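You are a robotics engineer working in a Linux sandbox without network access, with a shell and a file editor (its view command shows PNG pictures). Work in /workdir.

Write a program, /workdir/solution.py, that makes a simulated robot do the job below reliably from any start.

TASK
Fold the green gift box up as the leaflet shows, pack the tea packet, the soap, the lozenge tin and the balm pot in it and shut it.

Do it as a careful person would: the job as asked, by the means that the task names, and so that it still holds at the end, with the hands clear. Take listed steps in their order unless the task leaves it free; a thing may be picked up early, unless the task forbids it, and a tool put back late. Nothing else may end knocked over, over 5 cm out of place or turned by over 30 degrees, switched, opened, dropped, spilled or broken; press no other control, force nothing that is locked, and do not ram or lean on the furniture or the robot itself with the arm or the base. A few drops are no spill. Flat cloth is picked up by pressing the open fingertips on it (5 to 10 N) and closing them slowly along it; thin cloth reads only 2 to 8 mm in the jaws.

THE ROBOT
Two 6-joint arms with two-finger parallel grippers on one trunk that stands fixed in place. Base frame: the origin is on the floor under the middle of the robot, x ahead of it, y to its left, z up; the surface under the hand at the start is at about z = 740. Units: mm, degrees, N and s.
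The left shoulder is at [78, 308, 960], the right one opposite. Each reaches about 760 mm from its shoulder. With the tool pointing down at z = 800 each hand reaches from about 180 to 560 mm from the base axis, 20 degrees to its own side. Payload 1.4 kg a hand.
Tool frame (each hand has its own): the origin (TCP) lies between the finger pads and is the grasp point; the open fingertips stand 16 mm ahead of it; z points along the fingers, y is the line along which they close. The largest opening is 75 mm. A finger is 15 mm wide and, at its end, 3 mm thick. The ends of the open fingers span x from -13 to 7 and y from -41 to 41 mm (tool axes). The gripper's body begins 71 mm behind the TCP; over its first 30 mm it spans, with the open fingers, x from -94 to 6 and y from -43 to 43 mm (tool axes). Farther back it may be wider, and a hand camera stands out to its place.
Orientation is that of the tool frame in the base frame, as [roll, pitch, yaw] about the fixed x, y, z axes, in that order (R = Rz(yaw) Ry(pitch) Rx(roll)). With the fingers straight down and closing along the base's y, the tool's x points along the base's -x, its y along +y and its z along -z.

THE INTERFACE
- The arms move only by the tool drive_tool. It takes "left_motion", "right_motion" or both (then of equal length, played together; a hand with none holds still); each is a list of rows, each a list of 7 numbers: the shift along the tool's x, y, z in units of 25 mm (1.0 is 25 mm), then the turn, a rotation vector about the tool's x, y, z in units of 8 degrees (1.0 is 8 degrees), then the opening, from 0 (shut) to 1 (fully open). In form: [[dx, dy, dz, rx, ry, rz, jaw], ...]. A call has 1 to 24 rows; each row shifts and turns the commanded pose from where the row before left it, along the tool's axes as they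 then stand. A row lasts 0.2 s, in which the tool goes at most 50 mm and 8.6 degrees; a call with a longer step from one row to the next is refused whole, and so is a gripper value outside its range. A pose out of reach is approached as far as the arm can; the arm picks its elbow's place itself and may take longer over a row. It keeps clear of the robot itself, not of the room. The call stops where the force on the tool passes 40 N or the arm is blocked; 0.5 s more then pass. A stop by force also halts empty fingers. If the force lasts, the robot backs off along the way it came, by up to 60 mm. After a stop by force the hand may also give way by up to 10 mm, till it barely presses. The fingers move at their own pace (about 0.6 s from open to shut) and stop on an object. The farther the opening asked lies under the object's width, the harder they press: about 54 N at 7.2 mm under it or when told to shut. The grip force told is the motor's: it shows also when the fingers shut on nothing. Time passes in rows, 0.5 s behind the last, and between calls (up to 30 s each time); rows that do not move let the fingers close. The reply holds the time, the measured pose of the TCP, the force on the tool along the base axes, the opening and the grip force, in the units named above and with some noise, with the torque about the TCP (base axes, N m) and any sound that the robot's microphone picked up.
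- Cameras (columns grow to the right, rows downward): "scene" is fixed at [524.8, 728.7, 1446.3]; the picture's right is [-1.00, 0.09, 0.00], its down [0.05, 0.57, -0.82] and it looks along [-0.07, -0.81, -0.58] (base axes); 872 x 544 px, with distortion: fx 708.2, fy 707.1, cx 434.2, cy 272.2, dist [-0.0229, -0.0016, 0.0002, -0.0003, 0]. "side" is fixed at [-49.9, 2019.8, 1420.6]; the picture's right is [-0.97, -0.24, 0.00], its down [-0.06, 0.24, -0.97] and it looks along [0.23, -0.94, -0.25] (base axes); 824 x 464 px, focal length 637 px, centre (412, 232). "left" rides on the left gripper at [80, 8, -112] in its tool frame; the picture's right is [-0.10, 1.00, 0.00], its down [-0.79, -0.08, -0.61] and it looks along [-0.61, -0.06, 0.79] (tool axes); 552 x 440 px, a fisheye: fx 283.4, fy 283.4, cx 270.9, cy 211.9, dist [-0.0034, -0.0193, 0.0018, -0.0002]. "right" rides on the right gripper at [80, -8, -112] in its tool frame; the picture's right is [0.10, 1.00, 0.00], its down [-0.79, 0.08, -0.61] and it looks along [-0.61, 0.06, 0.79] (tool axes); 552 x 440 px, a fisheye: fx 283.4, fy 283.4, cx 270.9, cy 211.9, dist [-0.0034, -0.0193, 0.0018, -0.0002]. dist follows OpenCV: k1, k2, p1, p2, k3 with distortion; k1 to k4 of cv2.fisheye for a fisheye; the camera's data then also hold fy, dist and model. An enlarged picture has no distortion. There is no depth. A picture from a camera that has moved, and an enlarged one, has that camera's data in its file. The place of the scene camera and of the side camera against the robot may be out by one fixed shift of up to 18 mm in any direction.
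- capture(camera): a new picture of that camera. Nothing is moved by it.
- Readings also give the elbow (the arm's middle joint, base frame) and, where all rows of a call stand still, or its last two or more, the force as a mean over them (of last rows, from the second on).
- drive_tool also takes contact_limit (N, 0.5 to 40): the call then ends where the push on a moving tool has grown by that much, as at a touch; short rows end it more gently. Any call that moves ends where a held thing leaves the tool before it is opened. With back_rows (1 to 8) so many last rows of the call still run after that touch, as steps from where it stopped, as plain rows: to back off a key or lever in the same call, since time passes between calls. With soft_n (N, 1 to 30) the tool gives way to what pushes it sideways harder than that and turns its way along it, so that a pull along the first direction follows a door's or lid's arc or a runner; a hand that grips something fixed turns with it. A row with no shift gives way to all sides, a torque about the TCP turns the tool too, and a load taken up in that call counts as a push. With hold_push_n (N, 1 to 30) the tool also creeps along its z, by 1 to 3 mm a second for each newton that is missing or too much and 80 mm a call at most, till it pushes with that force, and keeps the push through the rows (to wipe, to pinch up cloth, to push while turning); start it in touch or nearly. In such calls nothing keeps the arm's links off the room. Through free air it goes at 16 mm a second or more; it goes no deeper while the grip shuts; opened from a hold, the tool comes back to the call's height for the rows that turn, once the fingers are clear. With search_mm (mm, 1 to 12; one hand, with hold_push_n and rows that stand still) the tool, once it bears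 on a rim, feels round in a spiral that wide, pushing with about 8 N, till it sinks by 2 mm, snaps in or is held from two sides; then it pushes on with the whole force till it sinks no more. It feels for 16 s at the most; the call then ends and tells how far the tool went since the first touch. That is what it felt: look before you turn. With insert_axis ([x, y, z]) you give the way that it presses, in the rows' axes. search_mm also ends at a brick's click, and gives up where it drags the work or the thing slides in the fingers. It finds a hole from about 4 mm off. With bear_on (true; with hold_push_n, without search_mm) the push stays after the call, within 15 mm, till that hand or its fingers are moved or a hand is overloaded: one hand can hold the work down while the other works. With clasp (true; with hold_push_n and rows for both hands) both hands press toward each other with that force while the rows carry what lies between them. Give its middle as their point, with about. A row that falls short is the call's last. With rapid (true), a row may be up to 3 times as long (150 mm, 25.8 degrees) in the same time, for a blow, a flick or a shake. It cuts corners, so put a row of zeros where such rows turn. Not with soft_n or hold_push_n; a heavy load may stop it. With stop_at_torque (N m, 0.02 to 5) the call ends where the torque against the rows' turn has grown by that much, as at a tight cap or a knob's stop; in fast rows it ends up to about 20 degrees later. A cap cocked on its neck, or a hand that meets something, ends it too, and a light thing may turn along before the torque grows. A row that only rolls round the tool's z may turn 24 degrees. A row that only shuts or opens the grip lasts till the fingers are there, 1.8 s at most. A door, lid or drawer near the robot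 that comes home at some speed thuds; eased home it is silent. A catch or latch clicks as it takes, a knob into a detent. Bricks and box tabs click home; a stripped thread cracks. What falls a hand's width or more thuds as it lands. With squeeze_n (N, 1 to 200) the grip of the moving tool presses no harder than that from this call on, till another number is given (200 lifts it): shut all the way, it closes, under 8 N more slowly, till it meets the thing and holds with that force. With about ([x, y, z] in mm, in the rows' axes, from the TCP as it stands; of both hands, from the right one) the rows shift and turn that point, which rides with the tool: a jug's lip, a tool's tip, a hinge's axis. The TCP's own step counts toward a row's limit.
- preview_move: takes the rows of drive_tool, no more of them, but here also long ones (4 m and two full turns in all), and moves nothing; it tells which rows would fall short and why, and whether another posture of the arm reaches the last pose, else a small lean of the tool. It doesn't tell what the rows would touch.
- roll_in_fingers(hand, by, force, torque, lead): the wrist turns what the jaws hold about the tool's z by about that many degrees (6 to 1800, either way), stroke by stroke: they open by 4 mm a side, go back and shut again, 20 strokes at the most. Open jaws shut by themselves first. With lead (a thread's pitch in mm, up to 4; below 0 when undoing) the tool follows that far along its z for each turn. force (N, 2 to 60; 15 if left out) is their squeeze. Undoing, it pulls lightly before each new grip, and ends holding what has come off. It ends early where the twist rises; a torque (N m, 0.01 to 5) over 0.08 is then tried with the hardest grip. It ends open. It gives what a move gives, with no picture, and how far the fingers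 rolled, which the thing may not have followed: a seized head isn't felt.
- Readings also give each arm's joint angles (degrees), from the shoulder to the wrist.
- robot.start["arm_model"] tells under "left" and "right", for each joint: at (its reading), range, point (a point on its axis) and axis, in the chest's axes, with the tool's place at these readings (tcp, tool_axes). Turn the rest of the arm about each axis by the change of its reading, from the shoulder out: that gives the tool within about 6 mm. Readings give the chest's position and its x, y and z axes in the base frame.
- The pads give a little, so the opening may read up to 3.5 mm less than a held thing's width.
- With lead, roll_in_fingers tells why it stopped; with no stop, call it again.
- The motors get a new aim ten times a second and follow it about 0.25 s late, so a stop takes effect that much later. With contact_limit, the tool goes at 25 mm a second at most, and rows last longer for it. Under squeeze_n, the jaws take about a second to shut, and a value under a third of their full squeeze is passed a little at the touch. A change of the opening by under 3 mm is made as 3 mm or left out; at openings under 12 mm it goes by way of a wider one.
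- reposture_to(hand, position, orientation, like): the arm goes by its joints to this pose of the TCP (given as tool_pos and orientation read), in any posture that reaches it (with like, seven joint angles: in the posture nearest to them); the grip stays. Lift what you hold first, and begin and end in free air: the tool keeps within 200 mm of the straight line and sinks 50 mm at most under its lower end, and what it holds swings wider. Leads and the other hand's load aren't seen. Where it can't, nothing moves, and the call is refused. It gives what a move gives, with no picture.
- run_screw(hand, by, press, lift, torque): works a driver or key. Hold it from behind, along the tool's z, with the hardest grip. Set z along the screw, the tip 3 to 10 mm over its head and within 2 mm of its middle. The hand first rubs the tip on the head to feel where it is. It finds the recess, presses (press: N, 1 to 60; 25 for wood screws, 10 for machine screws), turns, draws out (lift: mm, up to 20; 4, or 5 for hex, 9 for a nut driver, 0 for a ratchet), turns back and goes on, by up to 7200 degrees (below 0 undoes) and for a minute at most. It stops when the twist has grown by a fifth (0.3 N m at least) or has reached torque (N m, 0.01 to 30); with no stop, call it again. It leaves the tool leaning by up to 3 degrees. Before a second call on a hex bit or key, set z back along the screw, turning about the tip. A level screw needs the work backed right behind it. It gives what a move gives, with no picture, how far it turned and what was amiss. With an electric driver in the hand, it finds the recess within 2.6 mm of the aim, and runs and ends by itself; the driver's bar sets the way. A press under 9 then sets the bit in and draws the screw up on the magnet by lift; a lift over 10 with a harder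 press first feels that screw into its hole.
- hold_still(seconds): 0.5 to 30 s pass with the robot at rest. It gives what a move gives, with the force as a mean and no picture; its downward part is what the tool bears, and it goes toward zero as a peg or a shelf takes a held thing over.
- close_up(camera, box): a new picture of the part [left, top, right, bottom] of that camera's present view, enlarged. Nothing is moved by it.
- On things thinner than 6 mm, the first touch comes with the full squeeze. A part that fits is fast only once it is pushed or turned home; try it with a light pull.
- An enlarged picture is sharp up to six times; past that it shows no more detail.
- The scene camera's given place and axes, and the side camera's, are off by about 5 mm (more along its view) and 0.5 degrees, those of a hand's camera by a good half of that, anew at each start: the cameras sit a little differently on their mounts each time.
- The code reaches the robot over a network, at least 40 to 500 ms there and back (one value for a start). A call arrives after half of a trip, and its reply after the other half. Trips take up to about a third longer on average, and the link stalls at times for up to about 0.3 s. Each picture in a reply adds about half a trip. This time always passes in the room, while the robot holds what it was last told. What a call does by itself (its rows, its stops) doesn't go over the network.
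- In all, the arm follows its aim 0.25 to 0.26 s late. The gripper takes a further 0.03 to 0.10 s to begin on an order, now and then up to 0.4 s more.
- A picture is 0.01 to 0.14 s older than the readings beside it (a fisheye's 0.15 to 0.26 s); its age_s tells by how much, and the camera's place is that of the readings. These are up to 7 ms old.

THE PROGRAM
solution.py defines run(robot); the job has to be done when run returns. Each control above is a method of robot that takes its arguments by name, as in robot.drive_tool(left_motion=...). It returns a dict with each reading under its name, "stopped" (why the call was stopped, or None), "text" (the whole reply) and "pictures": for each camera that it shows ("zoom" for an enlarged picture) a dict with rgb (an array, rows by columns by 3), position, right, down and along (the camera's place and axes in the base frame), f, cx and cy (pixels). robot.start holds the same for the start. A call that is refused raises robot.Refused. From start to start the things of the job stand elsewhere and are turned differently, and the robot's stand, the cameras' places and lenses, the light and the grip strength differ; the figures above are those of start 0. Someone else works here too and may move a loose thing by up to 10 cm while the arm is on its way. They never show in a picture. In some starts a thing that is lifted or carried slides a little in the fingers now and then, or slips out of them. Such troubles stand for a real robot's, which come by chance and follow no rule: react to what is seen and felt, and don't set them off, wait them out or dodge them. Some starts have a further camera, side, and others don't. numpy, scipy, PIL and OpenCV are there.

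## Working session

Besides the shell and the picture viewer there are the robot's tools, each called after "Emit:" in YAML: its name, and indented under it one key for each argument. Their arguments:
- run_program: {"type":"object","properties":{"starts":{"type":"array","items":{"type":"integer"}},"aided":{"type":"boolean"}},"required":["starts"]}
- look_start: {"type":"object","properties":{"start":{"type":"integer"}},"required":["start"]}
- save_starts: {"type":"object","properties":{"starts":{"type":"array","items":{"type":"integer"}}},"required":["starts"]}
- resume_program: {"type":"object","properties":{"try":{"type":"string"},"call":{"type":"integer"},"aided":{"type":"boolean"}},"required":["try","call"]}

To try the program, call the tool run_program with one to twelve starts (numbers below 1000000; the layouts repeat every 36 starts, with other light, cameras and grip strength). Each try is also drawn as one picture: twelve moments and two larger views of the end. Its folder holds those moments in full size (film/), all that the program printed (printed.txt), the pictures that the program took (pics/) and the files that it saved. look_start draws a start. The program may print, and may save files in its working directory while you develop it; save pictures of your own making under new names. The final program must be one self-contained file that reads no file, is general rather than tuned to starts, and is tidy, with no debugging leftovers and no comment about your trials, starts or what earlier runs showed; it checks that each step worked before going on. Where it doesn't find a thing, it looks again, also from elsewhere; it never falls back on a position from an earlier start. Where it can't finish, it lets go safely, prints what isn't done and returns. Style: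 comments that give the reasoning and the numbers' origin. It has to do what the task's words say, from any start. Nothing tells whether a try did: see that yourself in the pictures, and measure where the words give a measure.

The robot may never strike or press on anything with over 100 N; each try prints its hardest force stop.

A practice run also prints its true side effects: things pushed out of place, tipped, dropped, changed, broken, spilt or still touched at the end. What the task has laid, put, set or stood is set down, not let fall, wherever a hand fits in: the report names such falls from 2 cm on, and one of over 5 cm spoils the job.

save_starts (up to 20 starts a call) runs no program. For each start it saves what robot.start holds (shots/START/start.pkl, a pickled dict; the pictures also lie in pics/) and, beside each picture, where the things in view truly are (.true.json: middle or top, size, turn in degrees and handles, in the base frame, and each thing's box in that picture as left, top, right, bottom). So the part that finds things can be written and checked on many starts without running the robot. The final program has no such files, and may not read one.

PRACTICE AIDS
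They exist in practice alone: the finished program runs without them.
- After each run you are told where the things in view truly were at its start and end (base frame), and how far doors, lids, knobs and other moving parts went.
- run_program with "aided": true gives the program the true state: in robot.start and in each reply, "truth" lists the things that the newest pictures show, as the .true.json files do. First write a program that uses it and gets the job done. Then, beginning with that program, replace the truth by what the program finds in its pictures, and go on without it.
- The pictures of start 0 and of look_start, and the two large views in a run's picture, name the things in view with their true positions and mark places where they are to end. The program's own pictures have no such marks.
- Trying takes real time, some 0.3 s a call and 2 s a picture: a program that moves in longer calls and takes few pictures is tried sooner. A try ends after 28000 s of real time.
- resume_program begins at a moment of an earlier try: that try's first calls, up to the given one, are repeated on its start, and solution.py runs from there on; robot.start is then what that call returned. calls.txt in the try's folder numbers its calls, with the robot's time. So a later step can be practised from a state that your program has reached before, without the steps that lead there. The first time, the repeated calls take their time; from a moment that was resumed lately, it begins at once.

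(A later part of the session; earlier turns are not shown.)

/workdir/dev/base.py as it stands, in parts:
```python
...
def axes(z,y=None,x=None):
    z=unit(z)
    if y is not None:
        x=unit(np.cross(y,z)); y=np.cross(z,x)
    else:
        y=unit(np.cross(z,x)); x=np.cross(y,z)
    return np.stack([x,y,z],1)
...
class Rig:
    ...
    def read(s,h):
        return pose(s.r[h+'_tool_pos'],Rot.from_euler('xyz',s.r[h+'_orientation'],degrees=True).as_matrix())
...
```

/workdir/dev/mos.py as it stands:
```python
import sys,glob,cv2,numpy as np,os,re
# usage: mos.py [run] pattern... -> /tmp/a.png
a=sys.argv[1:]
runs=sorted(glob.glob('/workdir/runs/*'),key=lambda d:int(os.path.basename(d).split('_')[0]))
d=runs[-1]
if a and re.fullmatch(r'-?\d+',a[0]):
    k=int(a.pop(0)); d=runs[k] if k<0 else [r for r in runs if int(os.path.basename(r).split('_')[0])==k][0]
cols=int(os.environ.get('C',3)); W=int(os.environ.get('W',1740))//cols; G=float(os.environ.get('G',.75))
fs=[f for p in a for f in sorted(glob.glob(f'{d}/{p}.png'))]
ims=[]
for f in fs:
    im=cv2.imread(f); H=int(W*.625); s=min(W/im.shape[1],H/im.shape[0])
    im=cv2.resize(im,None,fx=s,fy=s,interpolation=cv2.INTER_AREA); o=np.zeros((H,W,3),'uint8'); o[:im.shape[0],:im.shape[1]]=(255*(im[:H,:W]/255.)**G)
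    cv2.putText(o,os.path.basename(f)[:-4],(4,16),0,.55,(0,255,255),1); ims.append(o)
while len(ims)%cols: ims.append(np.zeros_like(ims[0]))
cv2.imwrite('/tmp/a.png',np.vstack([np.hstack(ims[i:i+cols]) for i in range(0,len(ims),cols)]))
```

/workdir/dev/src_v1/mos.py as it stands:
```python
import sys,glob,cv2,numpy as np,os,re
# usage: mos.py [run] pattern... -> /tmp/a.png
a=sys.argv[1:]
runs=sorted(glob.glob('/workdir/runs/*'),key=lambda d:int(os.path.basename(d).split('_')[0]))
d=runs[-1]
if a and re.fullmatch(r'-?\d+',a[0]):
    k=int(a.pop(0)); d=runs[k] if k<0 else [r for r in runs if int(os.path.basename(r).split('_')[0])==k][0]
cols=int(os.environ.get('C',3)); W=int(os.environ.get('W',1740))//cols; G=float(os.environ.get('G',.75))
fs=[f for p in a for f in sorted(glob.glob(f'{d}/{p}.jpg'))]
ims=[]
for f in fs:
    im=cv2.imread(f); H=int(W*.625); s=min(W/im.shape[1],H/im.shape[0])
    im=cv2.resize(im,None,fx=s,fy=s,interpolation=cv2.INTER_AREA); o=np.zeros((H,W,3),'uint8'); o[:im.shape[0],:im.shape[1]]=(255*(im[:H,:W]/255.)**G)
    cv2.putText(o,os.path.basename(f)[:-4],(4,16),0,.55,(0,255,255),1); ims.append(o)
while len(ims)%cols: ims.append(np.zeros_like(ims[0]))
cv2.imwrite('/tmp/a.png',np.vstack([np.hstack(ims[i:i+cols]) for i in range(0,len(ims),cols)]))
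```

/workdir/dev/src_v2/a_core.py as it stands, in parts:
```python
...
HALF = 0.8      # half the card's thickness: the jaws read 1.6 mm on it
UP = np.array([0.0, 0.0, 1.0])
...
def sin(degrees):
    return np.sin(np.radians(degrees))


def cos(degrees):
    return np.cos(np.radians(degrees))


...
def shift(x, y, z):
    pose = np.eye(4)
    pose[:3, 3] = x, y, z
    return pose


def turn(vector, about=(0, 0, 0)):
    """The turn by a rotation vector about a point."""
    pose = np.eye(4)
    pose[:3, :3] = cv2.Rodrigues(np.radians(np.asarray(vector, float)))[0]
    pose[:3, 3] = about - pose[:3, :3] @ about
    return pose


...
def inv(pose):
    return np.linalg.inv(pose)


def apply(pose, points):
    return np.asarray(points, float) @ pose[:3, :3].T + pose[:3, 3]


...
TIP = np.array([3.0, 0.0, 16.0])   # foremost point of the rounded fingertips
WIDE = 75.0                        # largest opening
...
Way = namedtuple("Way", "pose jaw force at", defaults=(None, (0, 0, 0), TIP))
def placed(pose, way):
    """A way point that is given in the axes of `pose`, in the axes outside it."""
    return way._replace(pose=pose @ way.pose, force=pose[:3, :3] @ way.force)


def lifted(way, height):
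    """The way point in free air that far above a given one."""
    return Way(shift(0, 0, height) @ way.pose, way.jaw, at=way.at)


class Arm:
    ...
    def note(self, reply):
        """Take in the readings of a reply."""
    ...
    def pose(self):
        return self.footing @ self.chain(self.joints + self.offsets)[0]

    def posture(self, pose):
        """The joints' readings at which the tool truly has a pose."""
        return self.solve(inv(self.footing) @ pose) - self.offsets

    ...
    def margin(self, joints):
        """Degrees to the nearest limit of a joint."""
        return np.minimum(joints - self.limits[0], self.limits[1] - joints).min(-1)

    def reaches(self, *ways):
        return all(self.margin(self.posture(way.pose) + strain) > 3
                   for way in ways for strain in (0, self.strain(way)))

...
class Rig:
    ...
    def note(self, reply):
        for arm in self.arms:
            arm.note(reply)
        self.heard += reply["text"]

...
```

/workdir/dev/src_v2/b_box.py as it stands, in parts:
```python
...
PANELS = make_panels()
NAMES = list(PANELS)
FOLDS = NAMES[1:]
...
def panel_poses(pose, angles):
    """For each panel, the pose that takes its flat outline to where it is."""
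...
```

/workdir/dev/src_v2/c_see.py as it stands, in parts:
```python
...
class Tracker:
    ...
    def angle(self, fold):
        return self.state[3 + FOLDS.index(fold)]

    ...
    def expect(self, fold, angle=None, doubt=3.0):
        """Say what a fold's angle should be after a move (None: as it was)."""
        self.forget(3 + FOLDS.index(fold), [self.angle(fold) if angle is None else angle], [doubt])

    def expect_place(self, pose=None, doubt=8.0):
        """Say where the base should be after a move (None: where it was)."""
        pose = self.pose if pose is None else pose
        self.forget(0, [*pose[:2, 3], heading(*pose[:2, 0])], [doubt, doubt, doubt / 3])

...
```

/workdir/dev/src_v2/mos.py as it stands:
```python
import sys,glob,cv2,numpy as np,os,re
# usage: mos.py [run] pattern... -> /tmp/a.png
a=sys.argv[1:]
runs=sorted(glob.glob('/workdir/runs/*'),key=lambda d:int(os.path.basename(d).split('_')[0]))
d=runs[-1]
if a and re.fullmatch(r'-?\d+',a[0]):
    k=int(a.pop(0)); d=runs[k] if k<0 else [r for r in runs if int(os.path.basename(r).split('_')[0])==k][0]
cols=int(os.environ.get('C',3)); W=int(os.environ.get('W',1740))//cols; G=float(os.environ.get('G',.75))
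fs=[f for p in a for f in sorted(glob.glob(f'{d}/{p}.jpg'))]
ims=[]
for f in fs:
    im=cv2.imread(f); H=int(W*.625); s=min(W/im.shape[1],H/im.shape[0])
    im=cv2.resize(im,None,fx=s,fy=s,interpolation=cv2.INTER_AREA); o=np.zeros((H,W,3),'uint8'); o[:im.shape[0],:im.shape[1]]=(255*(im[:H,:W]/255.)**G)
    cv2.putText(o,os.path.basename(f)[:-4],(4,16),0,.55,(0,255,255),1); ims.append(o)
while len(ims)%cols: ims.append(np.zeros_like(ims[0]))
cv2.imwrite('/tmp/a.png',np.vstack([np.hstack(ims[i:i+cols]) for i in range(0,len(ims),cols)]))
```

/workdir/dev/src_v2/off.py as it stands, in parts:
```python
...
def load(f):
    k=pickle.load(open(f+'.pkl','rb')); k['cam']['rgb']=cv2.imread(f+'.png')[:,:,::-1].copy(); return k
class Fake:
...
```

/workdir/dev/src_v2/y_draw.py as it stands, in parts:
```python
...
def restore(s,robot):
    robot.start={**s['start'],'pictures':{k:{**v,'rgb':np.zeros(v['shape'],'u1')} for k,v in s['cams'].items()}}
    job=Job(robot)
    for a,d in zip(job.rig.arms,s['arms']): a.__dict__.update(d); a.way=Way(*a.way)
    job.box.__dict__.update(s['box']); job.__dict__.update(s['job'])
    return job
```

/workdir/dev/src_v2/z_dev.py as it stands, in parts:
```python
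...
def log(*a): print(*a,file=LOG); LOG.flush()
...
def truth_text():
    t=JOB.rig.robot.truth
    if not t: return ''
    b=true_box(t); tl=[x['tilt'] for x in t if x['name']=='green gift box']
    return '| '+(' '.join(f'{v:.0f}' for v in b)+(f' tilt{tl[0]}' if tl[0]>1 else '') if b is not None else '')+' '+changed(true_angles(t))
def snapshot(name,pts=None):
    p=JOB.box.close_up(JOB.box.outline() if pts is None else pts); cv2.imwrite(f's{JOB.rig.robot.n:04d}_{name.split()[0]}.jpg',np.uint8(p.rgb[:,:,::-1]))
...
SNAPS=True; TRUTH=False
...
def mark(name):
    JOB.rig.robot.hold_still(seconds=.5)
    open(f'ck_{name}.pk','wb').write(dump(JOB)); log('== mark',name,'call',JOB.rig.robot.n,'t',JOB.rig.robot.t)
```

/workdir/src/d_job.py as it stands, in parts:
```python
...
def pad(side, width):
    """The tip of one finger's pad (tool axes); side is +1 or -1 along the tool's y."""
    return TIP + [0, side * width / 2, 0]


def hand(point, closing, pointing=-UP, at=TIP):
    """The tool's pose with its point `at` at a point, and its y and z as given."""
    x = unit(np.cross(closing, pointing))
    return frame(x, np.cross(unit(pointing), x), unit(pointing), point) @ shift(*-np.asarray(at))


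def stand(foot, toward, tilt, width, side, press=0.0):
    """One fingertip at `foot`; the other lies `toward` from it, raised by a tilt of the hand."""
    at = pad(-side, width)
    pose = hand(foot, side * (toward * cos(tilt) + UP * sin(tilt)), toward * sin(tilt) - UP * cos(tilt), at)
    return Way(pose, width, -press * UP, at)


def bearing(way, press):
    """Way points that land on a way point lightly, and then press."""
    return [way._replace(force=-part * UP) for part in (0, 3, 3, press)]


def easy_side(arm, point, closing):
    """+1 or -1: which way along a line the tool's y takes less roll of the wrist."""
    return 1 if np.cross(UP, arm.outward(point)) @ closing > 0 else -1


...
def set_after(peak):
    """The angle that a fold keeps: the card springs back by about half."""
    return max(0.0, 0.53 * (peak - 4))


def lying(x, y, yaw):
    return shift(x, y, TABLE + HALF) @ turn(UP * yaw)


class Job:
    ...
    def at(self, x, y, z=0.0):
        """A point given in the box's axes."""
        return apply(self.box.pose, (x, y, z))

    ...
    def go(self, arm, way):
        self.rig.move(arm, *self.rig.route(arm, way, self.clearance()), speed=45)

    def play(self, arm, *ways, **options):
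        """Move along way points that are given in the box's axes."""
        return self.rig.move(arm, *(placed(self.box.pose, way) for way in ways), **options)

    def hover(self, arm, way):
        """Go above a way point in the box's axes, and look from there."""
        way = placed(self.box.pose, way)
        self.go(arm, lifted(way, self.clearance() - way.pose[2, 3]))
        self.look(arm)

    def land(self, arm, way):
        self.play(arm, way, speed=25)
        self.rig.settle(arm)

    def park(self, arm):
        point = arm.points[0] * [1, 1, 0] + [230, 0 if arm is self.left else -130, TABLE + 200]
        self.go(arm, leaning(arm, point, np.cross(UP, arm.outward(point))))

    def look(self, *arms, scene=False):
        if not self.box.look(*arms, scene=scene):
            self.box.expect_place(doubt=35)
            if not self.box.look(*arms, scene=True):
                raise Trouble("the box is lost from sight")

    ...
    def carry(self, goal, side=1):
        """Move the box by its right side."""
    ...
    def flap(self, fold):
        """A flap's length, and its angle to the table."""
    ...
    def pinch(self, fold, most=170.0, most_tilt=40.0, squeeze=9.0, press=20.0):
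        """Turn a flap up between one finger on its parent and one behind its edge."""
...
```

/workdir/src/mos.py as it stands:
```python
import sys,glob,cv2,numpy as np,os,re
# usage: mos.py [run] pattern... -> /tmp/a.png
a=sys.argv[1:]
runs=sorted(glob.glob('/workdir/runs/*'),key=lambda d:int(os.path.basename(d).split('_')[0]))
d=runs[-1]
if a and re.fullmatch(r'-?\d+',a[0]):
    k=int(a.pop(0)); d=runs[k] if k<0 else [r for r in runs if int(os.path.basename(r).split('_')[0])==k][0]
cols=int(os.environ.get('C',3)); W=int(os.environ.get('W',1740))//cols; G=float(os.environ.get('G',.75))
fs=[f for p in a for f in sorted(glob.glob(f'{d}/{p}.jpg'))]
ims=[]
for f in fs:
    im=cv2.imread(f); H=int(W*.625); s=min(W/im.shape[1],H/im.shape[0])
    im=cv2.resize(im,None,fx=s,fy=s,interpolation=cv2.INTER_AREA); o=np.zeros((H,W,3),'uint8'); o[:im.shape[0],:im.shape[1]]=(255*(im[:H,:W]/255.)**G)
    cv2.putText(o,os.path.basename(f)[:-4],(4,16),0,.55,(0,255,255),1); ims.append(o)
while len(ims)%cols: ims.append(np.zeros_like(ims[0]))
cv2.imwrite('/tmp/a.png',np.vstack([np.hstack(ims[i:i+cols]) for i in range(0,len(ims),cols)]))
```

```bash
cd /workdir/src; ./lg
```

```text
== runs/039_start6
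1 31.723015647486093 [[  0.  -66.9  50. ]
 [  0.  -77.   50.1]]
-1 19.767293585916363 [[  0.  -77.1  50. ]
 [  0.  -67.   50.1]]
385  look r  59/60 437 -213 187 fro:89 top:89 inn:89 rs:89 rfe:89 rbe:82 ls:89 lfe:85 lbe:74  ERR top:13 inn:-14 lfe:-4
390 p12 r[1,-68,50] lag[-1,2,0] F[-2,0,12] w2/0 | 439 -210 187 fro:90 top:81 inn:98 rs:89 rfe:90 rbe:82 ls:89 lfe:90 lbe:74
  NOTE 391 ['heard: click, click']
392 p24 r[1,-68,48] lag[-1,2,2] F[1,0,25] w2/0 | 439 -210 187 top:84 inn:95
394 off r[1,-66,84] lag[-1,0,-4] F[0,1,-2] w3/0 | 439 -210 187 
397 held r[2,-69,48] lag[-2,2,2] F[-0,-1,25] w3/0 | 439 -210 187 
399 off r[-3,-67,116] lag[3,0,-6] F[1,1,-1] w3/0 | 439 -210 187 
-- tuck
401  look r  142/167 437 -213 187 fro:89 top:89 inn:89 rs:89 rfe:89 rbe:82 rw:43 ls:89 lfe:85 lbe:74  ERR rw:43
408 tilted 40 w56 r[1,241,1] lag[-1,-1,0] F[-1,1,22] w38/0 | 440 -213 187 
410 peak 134 r[1,241,0] lag[-1,-1,1] F[1,1,23] w23/0 | 440 -214 187 
413 seen | 440 -214 187 
413  look rs  257/316 437 -217 187 fro:89 top:88 inn:89 tuc:5 rs:89 rfe:89 rbe:82 rw:42 ls:89 lfe:85 lbe:74  ERR tuc:4 rw:42
415  look r  137/166 437 -217 187 fro:89 top:88 inn:89 tuc:5 rs:89 rfe:89 rbe:82 rw:42 ls:89 lfe:85 lbe:74  ERR tuc:4 rw:42
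422 tilted 40 w55 r[-1,247,1] lag[1,-7,-1] F[-2,3,17] w48/5 | 440 -214 187 tuc:61
423 peak 77 r[-1,247,1] lag[1,-7,-1] F[-2,3,17] w48/5 | 440 -214 187 
426 seen | 439 -207 187 tuc:30
426  look rs  265/311 437 -210 187 fro:88 top:88 inn:89 tuc:32 rs:89 rfe:80 rbe:82 rw:-4 ls:89 lfe:85 lbe:74  ERR rw:-4
428  look r  140/153 436 -210 187 fro:87 top:88 inn:89 tuc:32 rs:89 rfe:80 rbe:82 rw:-3 ls:89 lfe:85 lbe:74  ERR rw:-3
435 tilted 28 w51 r[2,235,-0] lag[-2,-3,1] F[5,1,20] w39/0 | 439 -207 187 tuc:100
437 peak 136 r[2,235,-1] lag[-2,-3,1] F[2,2,18] w24/0 | 439 -207 187 tuc:127
440 seen | 438 -203 187 tuc:68
440  look rs  233/268 436 -206 187 fro:87 top:88 inn:89 tuc:69 rs:89 rfe:80 rbe:82 rw:-4 ls:89 lfe:85 lbe:74  ERR rw:-4
== mark tuck call 441 t 690.4
-- right wing
443  look r  101/121 436 -206 187 fro:86 top:88 inn:89 tuc:69 rs:89 rfe:80 rbe:82 rw:-4 ls:89 lfe:85 lbe:74  ERR rfe:-10 rw:-4
450 tilted 32 w62 r[59,213,2] lag[-4,-3,-1] F[4,-2,20] w38/0 | 437 -204 187 rw:6
451 peak 52 r[59,213,2] lag[-4,-3,-1] F[4,-2,20] w38/0 | 437 -204 187 
454 seen | 438 -204 187 
454  look rs  227/265 436 -207 187 fro:87 top:88 inn:89 tuc:69 rs:89 rfe:79 rbe:82 rw:7 ls:89 lfe:85 lbe:74  ERR rfe:-11
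456  look r  104/120 436 -207 187 fro:87 top:88 inn:89 tuc:69 rs:89 rfe:79 rbe:82 rw:7 ls:89 lfe:85 lbe:74  ERR rfe:-11
463 tilted 32 w59 r[61,211,2] lag[-6,-1,-1] F[7,-1,21] w53/5 | 437 -204 187 rw:61
464 peak 64 r[61,211,2] lag[-6,-1,-1] F[7,-1,21] w53/5 | 437 -204 187 
467 seen | 437 -203 187 rw:30
467  look rs  234/264 435 -207 187 fro:86 top:88 inn:89 tuc:69 rs:89 rfe:79 rbe:82 rw:32 ls:89 lfe:85 lbe:74  ERR rfe:-11
469  look r  99/116 435 -207 187 fro:86 top:88 inn:89 tuc:70 rs:89 rfe:79 rbe:82 rw:33 ls:89 lfe:85 lbe:74  ERR rfe:-11
475 tilted 28 w52 r[46,213,1] lag[1,-3,-0] F[6,-3,22] w53/1 | 437 -203 187 rw:92
477 peak 135 r[47,212,1] lag[-0,-2,-0] F[6,-0,21] w24/0 | 437 -203 187 rw:139
480 seen | 437 -203 187 rw:74
480  look rs  235/259 435 -206 187 fro:86 top:88 inn:89 tuc:70 rs:89 rfe:79 rbe:82 rw:75 ls:89 lfe:85 lbe:74  ERR rfe:-11
== mark right call 481 t 743.4
-- left wing
Traceback (most recent call last):
  File "solution.py", line 1297, in run
    try: script(JOB)
  File "solution.py", line 1325, in script
    j.pinch(fold,most=135)
  File "solution.py", line 1059, in pinch
    self.hover(arm, wide)
  File "solution.py", line 967, in hover
    self.go(arm, lifted(way, self.clearance() - way.pose[2, 3]))
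  File "solution.py", line 958, in go
    self.rig.move(arm, *self.rig.route(arm, way, self.clearance()), speed=45)
  File "solution.py", line 338, in route
    raise Trouble(f"the {arm.name} hand does not reach {np.round(goal.pose[:3, 3])}")
<run_path>.Trouble: the right hand does not reach [ 553. -407.  830.]

end 743.4 real 281
```

```bash
cd /workdir/src
cat > e6.py <<'E'
def script(j):
    global TRUTH,SNAPS
    TRUTH=True; SNAPS=False
    arm,box=j.right,j.box
    j.carry(lying(420,-195,180))
    for fold in('left wing',):
        log('--',fold)
        for k in range(6):
            if j.box.angle(fold)>58: break
            j.pinch(fold,most=125)
        mark(fold.split()[0])
    self=j; fold='tuck'; panel=PANELS[fold]
    side = easy_side(arm, self.at(*panel.hinge), box.pose[:3, :3] @ panel.out)
    length, start = self.flap(fold)
    inside = length + 7
    def way(tilt, width, press=0.0, foot=inside):
        return stand(panel.hinge + HALF * UP - foot * panel.out, panel.out, tilt, width, side, press)
    wide = way(6, WIDE, foot=min(inside, WIDE - length * cos(start) - 15))
    self.hover(arm, wide)
    self.land(arm, lifted(wide, 6))
    for hold in (0,30,90):
        self.play(arm, lifted(way(8, WIDE), 4), *bearing(way(8, WIDE), 18), speed=10)
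        self.play(arm, way(24, 62, 18), *(way(24, w, 18) for w in range(56, 19, -6)), squeeze_n=25)
        note('over')
        flat = way(4, 22, 18)
        self.play(arm, flat, flat._replace(at=TIP))
        for k in range(hold//30): j.rig.robot.hold_still(seconds=30)
        note('flat')
        self.play(arm, way(24, 20, 10), *(way(24, w, 8) for w in range(30, 76, 9)), way(8, WIDE))
        note('open')
    j.rig.robot.hold_still(seconds=30); note('later')
    self.play(arm,lifted(way(12, WIDE, foot=45), 20), lifted(way(0, WIDE, foot=45), length + 50))
    box.expect_place(); box.expect(fold, 92, 8)
    self.look(arm, scene=True)
    mark('flat')
E
./mk e6.py 039 right
```

```text
resume 039_start6 481
```

Emit:
resume_program:
  try: "039_start6"
  call: 481
  aided: true

```text
start 6: the program ran to its end; ended at 1015 s after 83 calls; force stops 0; side effects: none; picture: runs/040_start6/film.png
truly, at the start (base frame, mm): green gift box middle [497.0, -212.0, 741.0], turned 171.0 degrees; tea packet middle [379.0, 76.0, 758.0], turned -97.0 degrees; green gift box inside top [497.0, -214.0, 742.0], turned 171.0 degrees; soap middle [395.0, 170.0, 758.0], turned -97.0 degrees; lozenge tin middle [478.0, 156.0, 757.0], turned -97.0 degrees; balm pot middle [462.0, 62.0, 757.0], turned -99.0 degrees; green gift box right side middle [388.0, -195.0, 741.0], turned to 0.0 degrees (shut 90.0, open 0.0); green gift box right back ear middle [372.0, -293.0, 741.0], turned to 0.0 degrees (shut 90.0, open 0.0); goods board middle [429.0, 116.0, 744.0], turned -99.0 degrees; green gift box right front ear middle [404.0, -94.0, 741.0], turned to -0.0 degrees (shut 90.0, open 0.0); green gift box back wall middle [481.0, -311.0, 741.0], turned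 to -0.0 degrees (shut 90.0, open 0.0); green gift box right lid wing middle [365.0, -392.0, 741.0], turned to 0.0 degrees (shut 90.0, open 0.0); green gift box front wall middle [513.0, -113.0, 741.0], turned to -0.0 degrees (shut 90.0, open 0.0); green gift box wall top middle [517.0, -87.0, 741.0], turned to -0.0 degrees (shut 90.0, open 0.0); green gift box inner wall middle [521.0, -60.0, 741.0], turned to -0.0 degrees (shut 90.0, open 0.0); green gift box lid middle [466.0, -405.0, 741.0], turned to 0.0 degrees (shut 90.0, open 0.0)
truly, at the end (base frame, mm): green gift box middle [419.0, -192.0, 741.0], turned 176.0 degrees; tea packet middle [380.0, 77.0, 758.0], turned -97.0 degrees; green gift box inside top [419.0, -194.0, 743.0], turned 176.0 degrees; soap middle [395.0, 171.0, 758.0], turned -97.0 degrees; lozenge tin middle [478.0, 158.0, 757.0], turned -97.0 degrees; balm pot middle [463.0, 63.0, 757.0], turned -99.0 degrees; green gift box lid flap middle [402.0, -453.0, 761.0], turned to 103.7 degrees (shut 90.0, open 0.0); green gift box lid middle [406.0, -387.0, 741.0], turned to 0.0 degrees (shut 90.0, open 0.0); green gift box left lid wing middle [497.0, -396.0, 758.0], turned to 63.0 degrees (shut 90.0, open 0.0); green gift box right lid wing middle [319.0, -385.0, 759.0], turned to 73.7 degrees (shut 90.0, open 0.0); green gift box back wall middle [413.0, -292.0, 741.0], turned to -0.0 degrees (shut 90.0, open 0.0); green gift box left back ear middle [475.0, -276.0, 766.0], turned to 73.7 degrees (shut 90.0, open 0.0); green gift box right back ear middle [354.0, -264.0, 766.0], turned to 81.9 degrees (shut 90.0, open 0.0); green gift box left side middle [506.0, -198.0, 766.0], turned to 88.9 degrees (shut 90.0, open 0.0); green gift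 box right side middle [333.0, -186.0, 766.0], turned to 89.3 degrees (shut 90.0, open 0.0); goods board middle [429.0, 117.0, 744.0], turned -99.0 degrees
truly, parts that move: green gift box right side turns from 90 (shut) to 0 (open) degrees: 0 at the start, 0 to 89.3 on the way, 89.3 at the end; green gift box right back ear turns from 90 (shut) to 0 (open) degrees: 0 at the start, 0 to 82 on the way, 81.9 at the end; green gift box right front ear turns from 90 (shut) to 0 (open) degrees: -0 at the start, -0 to 89.6 on the way, 89.6 at the end; green gift box back wall turns from 90 (shut) to 0 (open) degrees: -0 at the start, -0.2 to -0 on the way, -0 at the end; green gift box right lid wing turns from 90 (shut) to 0 (open) degrees: 0 at the start, 0 to 139.6 on the way, 73.7 at the end; green gift box front wall turns from 90 (shut) to 0 (open) degrees: -0 at the start, -0 to 89.6 on the way, 89.4 at the end; green gift box wall top turns from 90 (shut) to 0 (open) degrees: -0 at the start, -0 to 84.1 on the way, 84 at the end; green gift box inner wall turns from 90 (shut) to 0 (open) degrees: -0 at the start, -0 to 103.5 on the way, 95.1 at the end
```

```bash
cd /workdir/src; ./lg | sed 's/ look .*ERR/ ERR/'; python3 -c "
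from off import *
" ; cat off.py
```

```text
== runs/040_start6
486 carried r[100,-25,18] lag[-1,1,-0] F[1,0,0] w2/23 | 423 -192 180 fro:89 top:84 inn:95 rs:89 rfe:90 rbe:82 rw:74 ls:89 lbe:74
489 seen | 423 -192 180 lfe:90
489  ERR top:4 inn:-6 rfe:-11 lfe:-5
-- left wing
492  ERR lfe:-5
499 tilted 40 w57 r[-54,212,-1] lag[-2,-2,2] F[-2,-1,17] w36/0 | 424 -192 180 tuc:64 lw:10
500 peak 69 r[-54,212,-1] lag[-2,-2,2] F[-2,-1,17] w36/0 | 424 -192 180 
503 seen | 425 -192 180 tuc:56
503  ERR top:4
505  ERR top:4
512 tilted 40 w57 r[-50,211,-1] lag[-2,-1,2] F[-3,2,16] w50/4 | 422 -190 178 lw:63
513 peak 76 r[-50,211,-1] lag[-2,-1,2] F[-3,2,16] w50/4 | 421 -189 177 lw:55
516 seen | 419 -189 176 lw:33
516  ERR top:4
518  ERR top:4
524 tilted 24 w54 r[-44,211,-0] lag[-2,-1,1] F[2,-4,20] w40/0 | 419 -189 176 lw:100
526 peak 126 r[-42,209,-2] lag[-5,1,3] F[-1,-2,19] w29/0 | 419 -189 176 lw:119
529 seen | 419 -190 176 lw:63
529  ERR top:3
== mark left call 530 t 819.2
536 over r[2,221,-0] lag[-2,-2,1] F[3,2,21] w19/0 | 419 -190 176 tuc:161
538 flat r[2,234,2] lag[-2,-4,-0] F[1,-1,18] w22/0 | 419 -190 176 tuc:172
540 open r[2,220,3] lag[-2,-1,-3] F[0,-1,1] w74/0 | 419 -190 176 tuc:94
543 over r[-0,219,0] lag[0,-0,1] F[4,-1,20] w19/0 | 419 -191 176 tuc:164
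546 flat r[-0,232,2] lag[0,-2,-1] F[1,-1,19] w22/1 | 419 -191 176 tuc:172
548 open r[0,221,3] lag[-0,-2,-2] F[5,-1,0] w75/0 | 419 -191 176 tuc:104
551 over r[-0,219,0] lag[0,-0,1] F[0,-1,20] w22/0 | 419 -192 176 tuc:160
556 flat r[-0,233,2] lag[0,-3,-1] F[1,-1,17] w22/1 | 419 -192 176 tuc:172
558 open r[1,221,3] lag[-1,-2,-2] F[7,-3,2] w74/0 | 419 -192 176 tuc:104
560 later r[1,221,3] lag[-1,-2,-2] F[7,-3,2] w74/0 | 419 -192 176 
563 seen | 419 -192 176 
== mark flat call 564 t 1015.2
end 1015.2 real 487
import glob,pickle,os,sys,time,json
for _f in sorted(glob.glob('/workdir/src/[a-y]_*.py')): exec(compile(open(_f).read(),_f,'exec'))
np.set_printoptions(precision=1,suppress=True,linewidth=200)
def load(f):
    k=pickle.load(open(f+'.pkl','rb')); k['cam']['rgb']=cv2.imread(f+'.png')[:,:,::-1].copy(); return k
class Fake:
    def __init__(s,start): s.start=start
def shot(i):
    st=pickle.load(open(f'/workdir/shots/{i}/start.pkl','rb')); th={}
    for f in glob.glob(f'/workdir/shots/{i}/pics/*.true.json'):
        for t in json.load(open(f))['things']: th.setdefault(t['name'],t)
    return st,list(th.values())
def mosaic(ims,cols=3,W=1700):
    w=W//cols; ims=[cv2.resize(i,(w,int(w*i.shape[0]/i.shape[1])),interpolation=cv2.INTER_AREA) for i in ims]; H=max(i.shape[0] for i in ims)
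    ims=[np.pad(i,((0,H-i.shape[0]),(0,0),(0,0))) for i in ims]
    while len(ims)%cols: ims.append(ims[0]*0)
    cv2.imwrite('/tmp/a.png',np.vstack([np.hstack(ims[i:i+cols]) for i in range(0,len(ims),cols)]))
```

```bash
cd /workdir/src
cat >> d_job.py <<'E'

    def lid_pose(self, back, lid):
        """The lid in the box's axes."""
        angles = [{"back": back, "lid": lid}.get(fold, 0) for fold in FOLDS]
        return panel_poses(np.eye(4), angles)[NAMES.index("lid")]

    def lift_lid(self):
        left, right, box = self.left, self.right, self.box
        side = easy_side(left, self.at(0, -75), box.pose[:3, 1])
        for tilt in range(0, 50, 5):
            hold = Way(hand((20, -72.6, 30), side * Y, -UP * cos(tilt) - X * sin(tilt)), 40)
            if left.reaches(placed(box.pose, lifted(hold, 70))):
                break
        log('tilt', tilt)
        self.park(right)
        self.hover(left, hold._replace(jaw=WIDE))
        self.land(left, hold)
        self.play(left, hold._replace(jaw=0), squeeze_n=20)
        flat = hand((86, 195, 14), X, -UP * cos(32) - Y * sin(32))

        def way(angle, jaw=0):
            return Way(self.lid_pose(0.85 * angle, 0.15 * angle) @ flat, jaw)

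        log('margins', [round(float(right.margin(right.posture(box.pose @ way(a).pose)))) for a in (0, 30, 70)])
        box.expect_place(doubt=4)
        self.hover(right, way(0, WIDE))
        self.land(right, way(0, 45))
        self.play(right, way(0), squeeze_n=20)
        note('gripped', True)
        self.play(right, *(way(a) for a in range(10, 71, 10)), speed=20)
        note('up', True)
        self.play(right, *(way(a) for a in (60, 50, 40, 34)), way(34, 45), way(34, 45), lifted(way(34, 45), 60), speed=20)
        box.expect_place(doubt=4)
        box.expect("back", 28, 10)
        box.expect("lid", 4, 6)
        self.look(right, scene=True)
        self.play(left, hold, hold, lifted(hold, 50))

    def shut(self):
        left, right, box = self.left, self.right, self.box
        side = easy_side(left, self.at(0, -75), box.pose[:3, 1])
        fence = Way(hand((10, -80, 25), side * Y, Y * sin(45) - UP * cos(45)), 3)
        self.go(left, placed(box.pose, fence._replace(pose=shift(0, -15, 0) @ fence.pose)))
        self.land(left, fence)
        side = easy_side(right, self.at(0, 150), box.pose[:3, 1])

        def way(back, lid, lean, push=0.0, radius=120, off=0):
            pose = self.lid_pose(back, lid)
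            point = apply(pose, (0, 124.3 + radius, -3 - off))
            return Way(hand(point, side * Y, -Y * sin(lean) - UP * cos(lean)), 3, pose[:3, 2] * push)

        back, lid = box.angle("back"), box.angle("lid")
        self.go(right, placed(box.pose, way(back, lid, 50, radius=175, off=22)))
        self.land(right, way(back, lid, 50, off=22))
        note('under', True)
        for k, part in enumerate((
                [way(back + 5, lid, 50, 0.5), way(55, 10, 45, 1), way(75, 15, 35, 1)],
                [way(85, 25, 25, 1.2), way(88, 42, 15, 1.3)],
                [way(90, 56, 8, 1.3), way(90, 68, 0, 1.3)],
                [way(90, 78, 0, 1.5)],
                [way(90, 90, 0, 4)],
                [way(90, 90, 0, 12)])):
            self.play(right, *part, speed=12)
            note(f'shut{k}', True)
        self.play(right, way(90, 90, 0), lifted(way(90, 90, 0), 100))
        note('off', True)
        self.park(right)
        self.play(left, fence._replace(pose=shift(0, -15, 0) @ fence.pose))
        self.park(left)
        snapshot('end')
        log(truth_text())
E
cat > e6.py <<'E'
def script(j):
    j.lift_lid(); mark('lifted')
    j.shut(); mark('shut')
E
./mk e6.py 040 flat; cat > t4.py <<'E'
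from off import *
s=pickle.load(open(glob.glob('/workdir/runs/040*/ck_flat.pk')[0],'rb')); j=restore(s,Fake(None))
for c in (X,-X):
    flat = hand((86, 195, 14), c, -UP * cos(32) - Y * sin(32)); print(flat[:3,0])
    for a in (0,30,70): q=j.right.posture(j.box.pose@j.lid_pose(.85*a,.15*a)@flat); print(a,q,j.right.margin(q))
print(j.right.limits)
E
python3 t4.py
```

```text
resume 040_start6 564
[ 0.   0.8 -0.5]
0 [ -28.5   28.4  123.1   43.4   62.  -115.2] 2.7821963739307307
30 [ -4.7  10.6 130.5  39.3  88.4 -87.7] 30.313007635955373
70 [ 28.4  28.3 113.3  60.9 121.3 -48.5] 27.14901827604305
[ 0.  -0.8  0.5]
0 [-41.1  44.3 110.2  46.4  66.1  51.5] 41.63863079018289
30 [-23.9  14.5 126.3  40.2  88.8  73. ] 44.96670519384355
70 [ 15.4  13.  118.8  62.6 125.6 116.8] 1.1576949803748278
[[-148.  -88.   24.  -88.    2. -118.]
 [ 173.  118.  175.   88.  178.  118.]]
```

```bash
cd /workdir/src; sed -i 's/-UP \* cos(32) - Y \* sin(32))/-UP * cos(25) - Y * sin(25))/' d_job.py; ./mk e6.py 040 flat
```

```text
resume 040_start6 564
```

Emit:
resume_program:
  try: "040_start6"
  call: 564
  aided: true

```text
start 6: the program ran to its end; ended at 1056 s after 24 calls; force stops 0; side effects: gift box front is still touched; gift box right dust is still touched; picture: runs/041_start6/film.png
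truly, at the start (base frame, mm): green gift box middle [497.0, -212.0, 741.0], turned 171.0 degrees; tea packet middle [379.0, 76.0, 758.0], turned -97.0 degrees; green gift box inside top [497.0, -214.0, 742.0], turned 171.0 degrees; soap middle [395.0, 170.0, 758.0], turned -97.0 degrees; lozenge tin middle [478.0, 156.0, 757.0], turned -97.0 degrees; balm pot middle [462.0, 62.0, 757.0], turned -99.0 degrees; green gift box right side middle [388.0, -195.0, 741.0], turned to 0.0 degrees (shut 90.0, open 0.0); green gift box right back ear middle [372.0, -293.0, 741.0], turned to 0.0 degrees (shut 90.0, open 0.0); goods board middle [429.0, 116.0, 744.0], turned -99.0 degrees; green gift box right front ear middle [404.0, -94.0, 741.0], turned to -0.0 degrees (shut 90.0, open 0.0); green gift box back wall middle [481.0, -311.0, 741.0], turned to -0.0 degrees (shut 90.0, open 0.0); green gift box right lid wing middle [365.0, -392.0, 741.0], turned to 0.0 degrees (shut 90.0, open 0.0); green gift box front wall middle [513.0, -113.0, 741.0], turned to -0.0 degrees (shut 90.0, open 0.0); green gift box wall top middle [517.0, -87.0, 741.0], turned to -0.0 degrees (shut 90.0, open 0.0); green gift box inner wall middle [521.0, -60.0, 741.0], turned to -0.0 degrees (shut 90.0, open 0.0); green gift box lid middle [466.0, -405.0, 741.0], turned to 0.0 degrees (shut 90.0, open 0.0)
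truly, at the end (base frame, mm): green gift box middle [416.0, -192.0, 748.0], turned 175.0 degrees; tea packet middle [380.0, 77.0, 758.0], turned -97.0 degrees; green gift box inside top [416.0, -193.0, 749.0], turned 175.0 degrees; soap middle [395.0, 171.0, 758.0], turned -97.0 degrees; lozenge tin middle [478.0, 158.0, 757.0], turned -97.0 degrees; balm pot middle [463.0, 63.0, 757.0], turned -99.0 degrees; green gift box right lid wing middle [318.0, -349.0, 831.0], turned to 89.5 degrees (shut 90.0, open 0.0); green gift box wall top middle [423.0, -115.0, 790.0], turned to 84.0 degrees (shut 90.0, open 0.0); green gift box front wall middle [423.0, -114.0, 766.0], turned to 89.4 degrees (shut 90.0, open 0.0); green gift box inner wall middle [422.0, -120.0, 767.0], turned to 95.1 degrees (shut 90.0, open 0.0); green gift box left front ear middle [480.0, -123.0, 766.0], turned to 89.6 degrees (shut 90.0, open 0.0); green gift box right front ear middle [366.0, -112.0, 766.0], turned to 89.6 degrees (shut 90.0, open 0.0); green gift box lid middle [399.0, -367.0, 814.0], turned to 25.7 degrees (shut 90.0, open 0.0); green gift box lid flap middle [396.0, -403.0, 873.0], turned to 103.6 degrees (shut 90.0, open 0.0); green gift box right back ear middle [349.0, -260.0, 778.0], turned to 81.9 degrees (shut 90.0, open 0.0); green gift box left side middle [502.0, -198.0, 772.0], turned to 88.9 degrees (shut 90.0, open 0.0)
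truly, parts that move: green gift box right side turns from 90 (shut) to 0 (open) degrees: 0 at the start, 0 to 89.3 on the way, 89.2 at the end; green gift box right back ear turns from 90 (shut) to 0 (open) degrees: 0 at the start, 0 to 81.9 on the way, 81.9 at the end; green gift box right front ear turns from 90 (shut) to 0 (open) degrees: -0 at the start, -0 to 90 on the way, 89.6 at the end; green gift box back wall turns from 90 (shut) to 0 (open) degrees: -0 at the start, -0.1 to 13.7 on the way, 10.6 at the end; green gift box right lid wing turns from 90 (shut) to 0 (open) degrees: 0 at the start, 0 to 89.6 on the way, 89.5 at the end; green gift box front wall turns from 90 (shut) to 0 (open) degrees: -0 at the start, -0 to 90.5 on the way, 89.4 at the end; green gift box wall top turns from 90 (shut) to 0 (open) degrees: -0 at the start, -0 to 85.9 on the way, 84 at the end; green gift box inner wall turns from 90 (shut) to 0 (open) degrees: -0 at the start, -0 to 96.5 on the way, 95.1 at the end
```

```bash
cd /workdir/src; ./lg | sed 's/ look .*ERR/ ERR/'; C=4 W=1600 python3 mos.py 's*'
```

```text
== runs/041_start6
tilt 25
567  ERR top:3 inn:-6 rfe:-11
margins [9, 35, 23]
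573  ERR top:3 inn:-8 rfe:-11
577 gripped r[86,195,13] lag[0,0,1] F[-0,0,0] w2/22 | 418 -196 175 fro:90 top:84 inn:96 tuc:104 rs:89 rfe:90 rbe:82 rw:89
  NOTE 578 ['right hand out of reach, approached as far as the arm can: row 9 (row 9: the arm would meet the other arm; short by 10.0 mm and 5.0 degrees)']
579 up r[89,168,84] lag[0,0,0] F[1,4,-4] w2/23 | 416 -199 174 tilt4 top:86 inn:95 bac:13 lid:26
  NOTE 580 ['right hand out of reach, approached as far as the arm can: row 1 (row 1: the arm would meet the other arm; short by 16.0 mm and 6.0 degrees)']
582 seen | 416 -199 174 tilt4 lfe:90
582  ERR fro:13 inn:-6 lid:-6 rfe:-12 rbe:-6 rw:-4 lfe:-5
== mark lifted call 584 t 1049.5
Traceback (most recent call last):
  File "solution.py", line 1368, in run
    try: script(JOB)
  File "solution.py", line 1376, in script
    j.shut(); mark('shut')
  File "solution.py", line 1254, in shut
    self.go(right, placed(box.pose, way(back, lid, 50, radius=175, off=22)))
  File "solution.py", line 958, in go
    self.rig.move(arm, *self.rig.route(arm, way, self.clearance()), speed=45)
  File "solution.py", line 338, in route
    raise Trouble(f"the {arm.name} hand does not reach {np.round(goal.pose[:3, 3])}")
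<run_path>.Trouble: the right hand does not reach [ 386. -476.  859.]

end 1056.0 real 114
```

View /tmp/a.png

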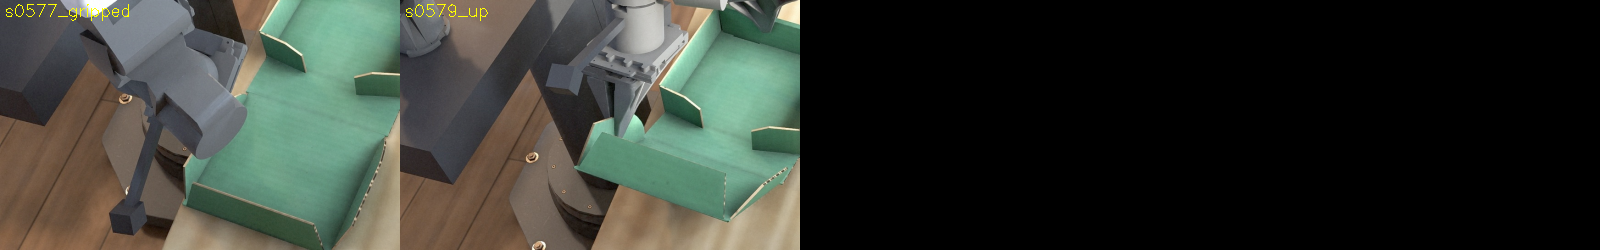

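```bash
cd /workdir/src
python3 - <<'E'
s=open('d_job.py').read()
s=s[:s.index('    def lift_lid')]+'''    def lift_lid(self, by=62):
        right, box = self.right, self.box
        start = box.angle("lid")
        hinge = PANELS["lid"].hinge + 70 * X
        first = hand(apply(self.lid_pose(0, start), (86, 200, 14)), X, -UP * cos(22) - Y * sin(22))

        def way(angle, jaw=0, press=0.0):
            pose = turn(X * angle, hinge) @ first
            return Way(pose, jaw, -press * UP, apply(inv(pose), hinge))

        log('margins', [round(float(right.margin(right.posture(box.pose @ way(a).pose)))) for a in (0, 30, by)])
        self.hover(right, way(0, WIDE))
        self.land(right, way(0, 45))
        self.play(right, way(0), squeeze_n=40)
        self.play(right, *(way(a, 0, 7) for a in np.linspace(0, by, 9)))
        note('up', True)
        rest = set_after(start + by) + 8 - start
        self.play(right, *(way(a, 0, 5) for a in np.linspace(by, rest, 5)), way(rest), way(rest, 45), way(rest, 45), lifted(way(rest, 45), 70))
        box.expect_place(doubt=10)
        box.expect("lid", start + rest - 8, 10)
        self.look(right, scene=True)

    def shut(self):
        left, right, box = self.left, self.right, self.box
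        side = easy_side(left, self.at(0, -75), box.pose[:3, 1])
        fence = Way(hand((10, -80, 25), side * Y, Y * sin(45) - UP * cos(45)), 3)
        side = easy_side(right, self.at(0, 150), box.pose[:3, 1])

        def way(back, lid, lean, push=0.0, radius=120, off=0, width=3, close=0):
            pose = self.lid_pose(back, lid)
            point = apply(pose, (0, 124.3 + radius, -3 - off))
            at = pad(-side, width)
            return Way(hand(point, side * Y, -Y * sin(lean) - UP * cos(lean), at), width, pose[:3, 2] * push - close * Y, at)

        back, lid = box.angle("back"), box.angle("lid")
        lean = max(25, 85 - lid)
        self.go(right, placed(box.pose, way(back, lid, lean, radius=165, off=22)))
        self.land(right, way(back, lid, lean, off=22))
        self.go(left, placed(box.pose, fence._replace(pose=shift(0, -15, 0) @ fence.pose)))
        self.land(left, fence)
        note('under', True)
        for k, part in enumerate((
                [way(5, lid + 5, lean, 0.5), way(30, lid + 10, 25, 1.2, 110), way(55, lid + 10, 25, 1.5, 90, width=40)],
                [way(75, lid + 10, 28, 2, 72, width=WIDE, close=1)],
                [way(90, 68, 30, 2, 64, width=WIDE, close=3)],
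                [way(90, 78, 24, 2.5, 67, width=WIDE, close=3)],
                [way(90, 90, 15, 6, 70, width=WIDE, close=3)],
                [way(90, 90, 15, 18, 70, width=WIDE, close=3)])):
            self.play(right, *part, speed=12)
            note(f'shut{k}', True)
        self.play(right, way(90, 90, 15, 0, 70, width=WIDE), lifted(way(90, 90, 15, 0, 55, width=WIDE), 100))
        note('off', True)
        self.park(right)
        self.play(left, fence._replace(pose=shift(0, -15, 0) @ fence.pose))
        self.park(left)
        snapshot('end')
        log(truth_text())
'''
open('d_job.py','w').write(s)
E
cat > e6.py <<'E'
def script(j):
    j.lift_lid(); mark('lifted')
    j.shut(); mark('shut')
E
./mk e6.py 040 flat; cat > t4.py <<'E'
from off import *
s=pickle.load(open(glob.glob('/workdir/runs/040*/ck_flat.pk')[0],'rb')); j=restore(s,Fake(None))
side=easy_side(j.right,j.at(0,150),j.box.pose[:3,1])
for lid in (30,45,60):
  for aside in (0,15,30):
    for r in (120,165):
        lean=85-lid; d=-Y*sin(lean)-UP*cos(lean)
        p=hand(apply(j.lid_pose(0,lid),(0,124+r,-25)),side*(Y*cos(lean)-UP*sin(lean)),d*cos(aside)-X*sin(aside)); q=j.right.posture(j.box.pose@p); print(lid,aside,r,q,j.right.margin(q))
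E
python3 t4.py
```

```text
resume 040_start6 564
30 0 120 [-36.9  79.8  38.8  99.4  47.6 -45.1] -11.436370223694283
30 0 165 [-40.6  90.   13.  117.6  50.  -48.9] -29.564857714511803
30 15 120 [-40.9  63.2  70.4  72.6  39.1 -38.7] 15.352843627569584
30 15 165 [-44.7  68.2  54.9  87.1  40.9 -43.9] 0.8712799935022559
30 30 120 [-44.5  51.4  94.3  44.2  31.3 -27.2] 29.302108386146262
30 30 165 [-48.5  54.6  81.7  60.   32.2 -34.6] 28.027438399354992
45 0 120 [-32.   58.2  64.9  78.9  56.4 -31.6] 9.10357336942576
45 0 165 [-35.3  61.2  51.8  91.   57.7 -35.3] -3.0373245537634546
45 15 120 [-35.6  44.7  88.1  55.9  49.3 -26.3] 32.149652737950376
45 15 165 [-39.2  46.1  77.6  67.9  50.  -30.9] 20.093883041809377
45 30 120 [-39.1  34.  108.7  30.3  42.9 -17.8] 40.908146927091636
45 30 165 [-42.8  34.3  99.2  43.7  42.6 -23.4] 40.630844583269834
60 0 120 [-24.7  43.9  78.5  67.5  67.5 -19.7] 20.522611480922137
60 0 165 [-27.4  43.8  69.4  77.7  68.  -22.6] 10.305369209244006
60 15 120 [-27.7  30.5  99.5  45.8  62.2 -16.3] 42.16848735874542
60 15 165 [-30.6  29.6  91.2  56.6  62.  -19.6] 31.437679007311885
60 30 120 [-30.6  19.6 118.6  22.6  57.2 -11. ] 55.19982231535142
60 30 165 [-33.8  17.7 110.7  34.4  56.2 -14.7] 53.57411145387256
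```

```bash
cd /workdir/src; python3 - <<'E'
s=open('d_job.py').read()
s=s.replace("hand(point, side * Y, -Y * sin(lean) - UP * cos(lean), at), width, pose","hand(point, side * (Y * cos(lean) - UP * sin(lean)), (-Y * sin(lean) - UP * cos(lean)) * cos(15) - X * sin(15), at), width, pose")
open('d_job.py','w').write(s)
E
./mk e6.py 040 flat
```

```text
resume 040_start6 564
```

Emit:
resume_program:
  try: "040_start6"
  call: 564
  aided: true

```text
start 6: the program ran to its end; ended at 1032 s after 10 calls; force stops 0; side effects: none; picture: runs/042_start6/film.png
truly, at the start (base frame, mm): green gift box middle [497.0, -212.0, 741.0], turned 171.0 degrees; tea packet middle [379.0, 76.0, 758.0], turned -97.0 degrees; green gift box inside top [497.0, -214.0, 742.0], turned 171.0 degrees; soap middle [395.0, 170.0, 758.0], turned -97.0 degrees; lozenge tin middle [478.0, 156.0, 757.0], turned -97.0 degrees; balm pot middle [462.0, 62.0, 757.0], turned -99.0 degrees; green gift box right side middle [388.0, -195.0, 741.0], turned to 0.0 degrees (shut 90.0, open 0.0); green gift box right back ear middle [372.0, -293.0, 741.0], turned to 0.0 degrees (shut 90.0, open 0.0); goods board middle [429.0, 116.0, 744.0], turned -99.0 degrees; green gift box right front ear middle [404.0, -94.0, 741.0], turned to -0.0 degrees (shut 90.0, open 0.0); green gift box back wall middle [481.0, -311.0, 741.0], turned to -0.0 degrees (shut 90.0, open 0.0); green gift box right lid wing middle [365.0, -392.0, 741.0], turned to 0.0 degrees (shut 90.0, open 0.0); green gift box front wall middle [513.0, -113.0, 741.0], turned to -0.0 degrees (shut 90.0, open 0.0); green gift box wall top middle [517.0, -87.0, 741.0], turned to -0.0 degrees (shut 90.0, open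 0.0); green gift box inner wall middle [521.0, -60.0, 741.0], turned to -0.0 degrees (shut 90.0, open 0.0); green gift box lid middle [466.0, -405.0, 741.0], turned to 0.0 degrees (shut 90.0, open 0.0)
truly, at the end (base frame, mm): green gift box middle [414.0, -192.0, 741.0], turned 176.0 degrees; tea packet middle [380.0, 77.0, 758.0], turned -97.0 degrees; green gift box inside top [414.0, -193.0, 743.0], turned 176.0 degrees; soap middle [395.0, 171.0, 758.0], turned -97.0 degrees; lozenge tin middle [478.0, 158.0, 757.0], turned -97.0 degrees; balm pot middle [463.0, 63.0, 757.0], turned -99.0 degrees; green gift box right lid wing middle [313.0, -370.0, 788.0], turned to 74.1 degrees (shut 90.0, open 0.0); green gift box lid flap middle [396.0, -433.0, 815.0], turned to 103.6 degrees (shut 90.0, open 0.0); green gift box lid middle [400.0, -381.0, 770.0], turned to 24.1 degrees (shut 90.0, open 0.0); green gift box right back ear middle [349.0, -264.0, 766.0], turned to 81.9 degrees (shut 90.0, open 0.0); green gift box back wall middle [407.0, -291.0, 741.0], turned to -0.2 degrees (shut 90.0, open 0.0); green gift box left lid wing middle [491.0, -383.0, 787.0], turned to 62.9 degrees (shut 90.0, open 0.0); green gift box left back ear middle [469.0, -276.0, 766.0], turned to 73.7 degrees (shut 90.0, open 0.0); green gift box right side middle [328.0, -185.0, 766.0], turned to 89.2 degrees (shut 90.0, open 0.0); green gift box left side middle [501.0, -198.0, 766.0], turned to 88.9 degrees (shut 90.0, open 0.0); green gift box right front ear middle [362.0, -115.0, 766.0], turned to 89.6 degrees (shut 90.0, open 0.0)
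truly, parts that move: green gift box right side turns from 90 (shut) to 0 (open) degrees: 0 at the start, 0 to 89.3 on the way, 89.2 at the end; green gift box right back ear turns from 90 (shut) to 0 (open) degrees: 0 at the start, 0 to 81.9 on the way, 81.9 at the end; green gift box right front ear turns from 90 (shut) to 0 (open) degrees: -0 at the start, -0 to 89.6 on the way, 89.6 at the end; green gift box back wall turns from 90 (shut) to 0 (open) degrees: -0 at the start, -0.2 to -0 on the way, -0.2 at the end; green gift box right lid wing turns from 90 (shut) to 0 (open) degrees: 0 at the start, 0 to 90.1 on the way, 74.1 at the end; green gift box front wall turns from 90 (shut) to 0 (open) degrees: -0 at the start, -0 to -0 on the way, -0 at the end; green gift box wall top turns from 90 (shut) to 0 (open) degrees: -0 at the start, -0 to -0 on the way, -0 at the end; green gift box inner wall turns from 90 (shut) to 0 (open) degrees: -0 at the start, -0 to -0 on the way, -0 at the end
```

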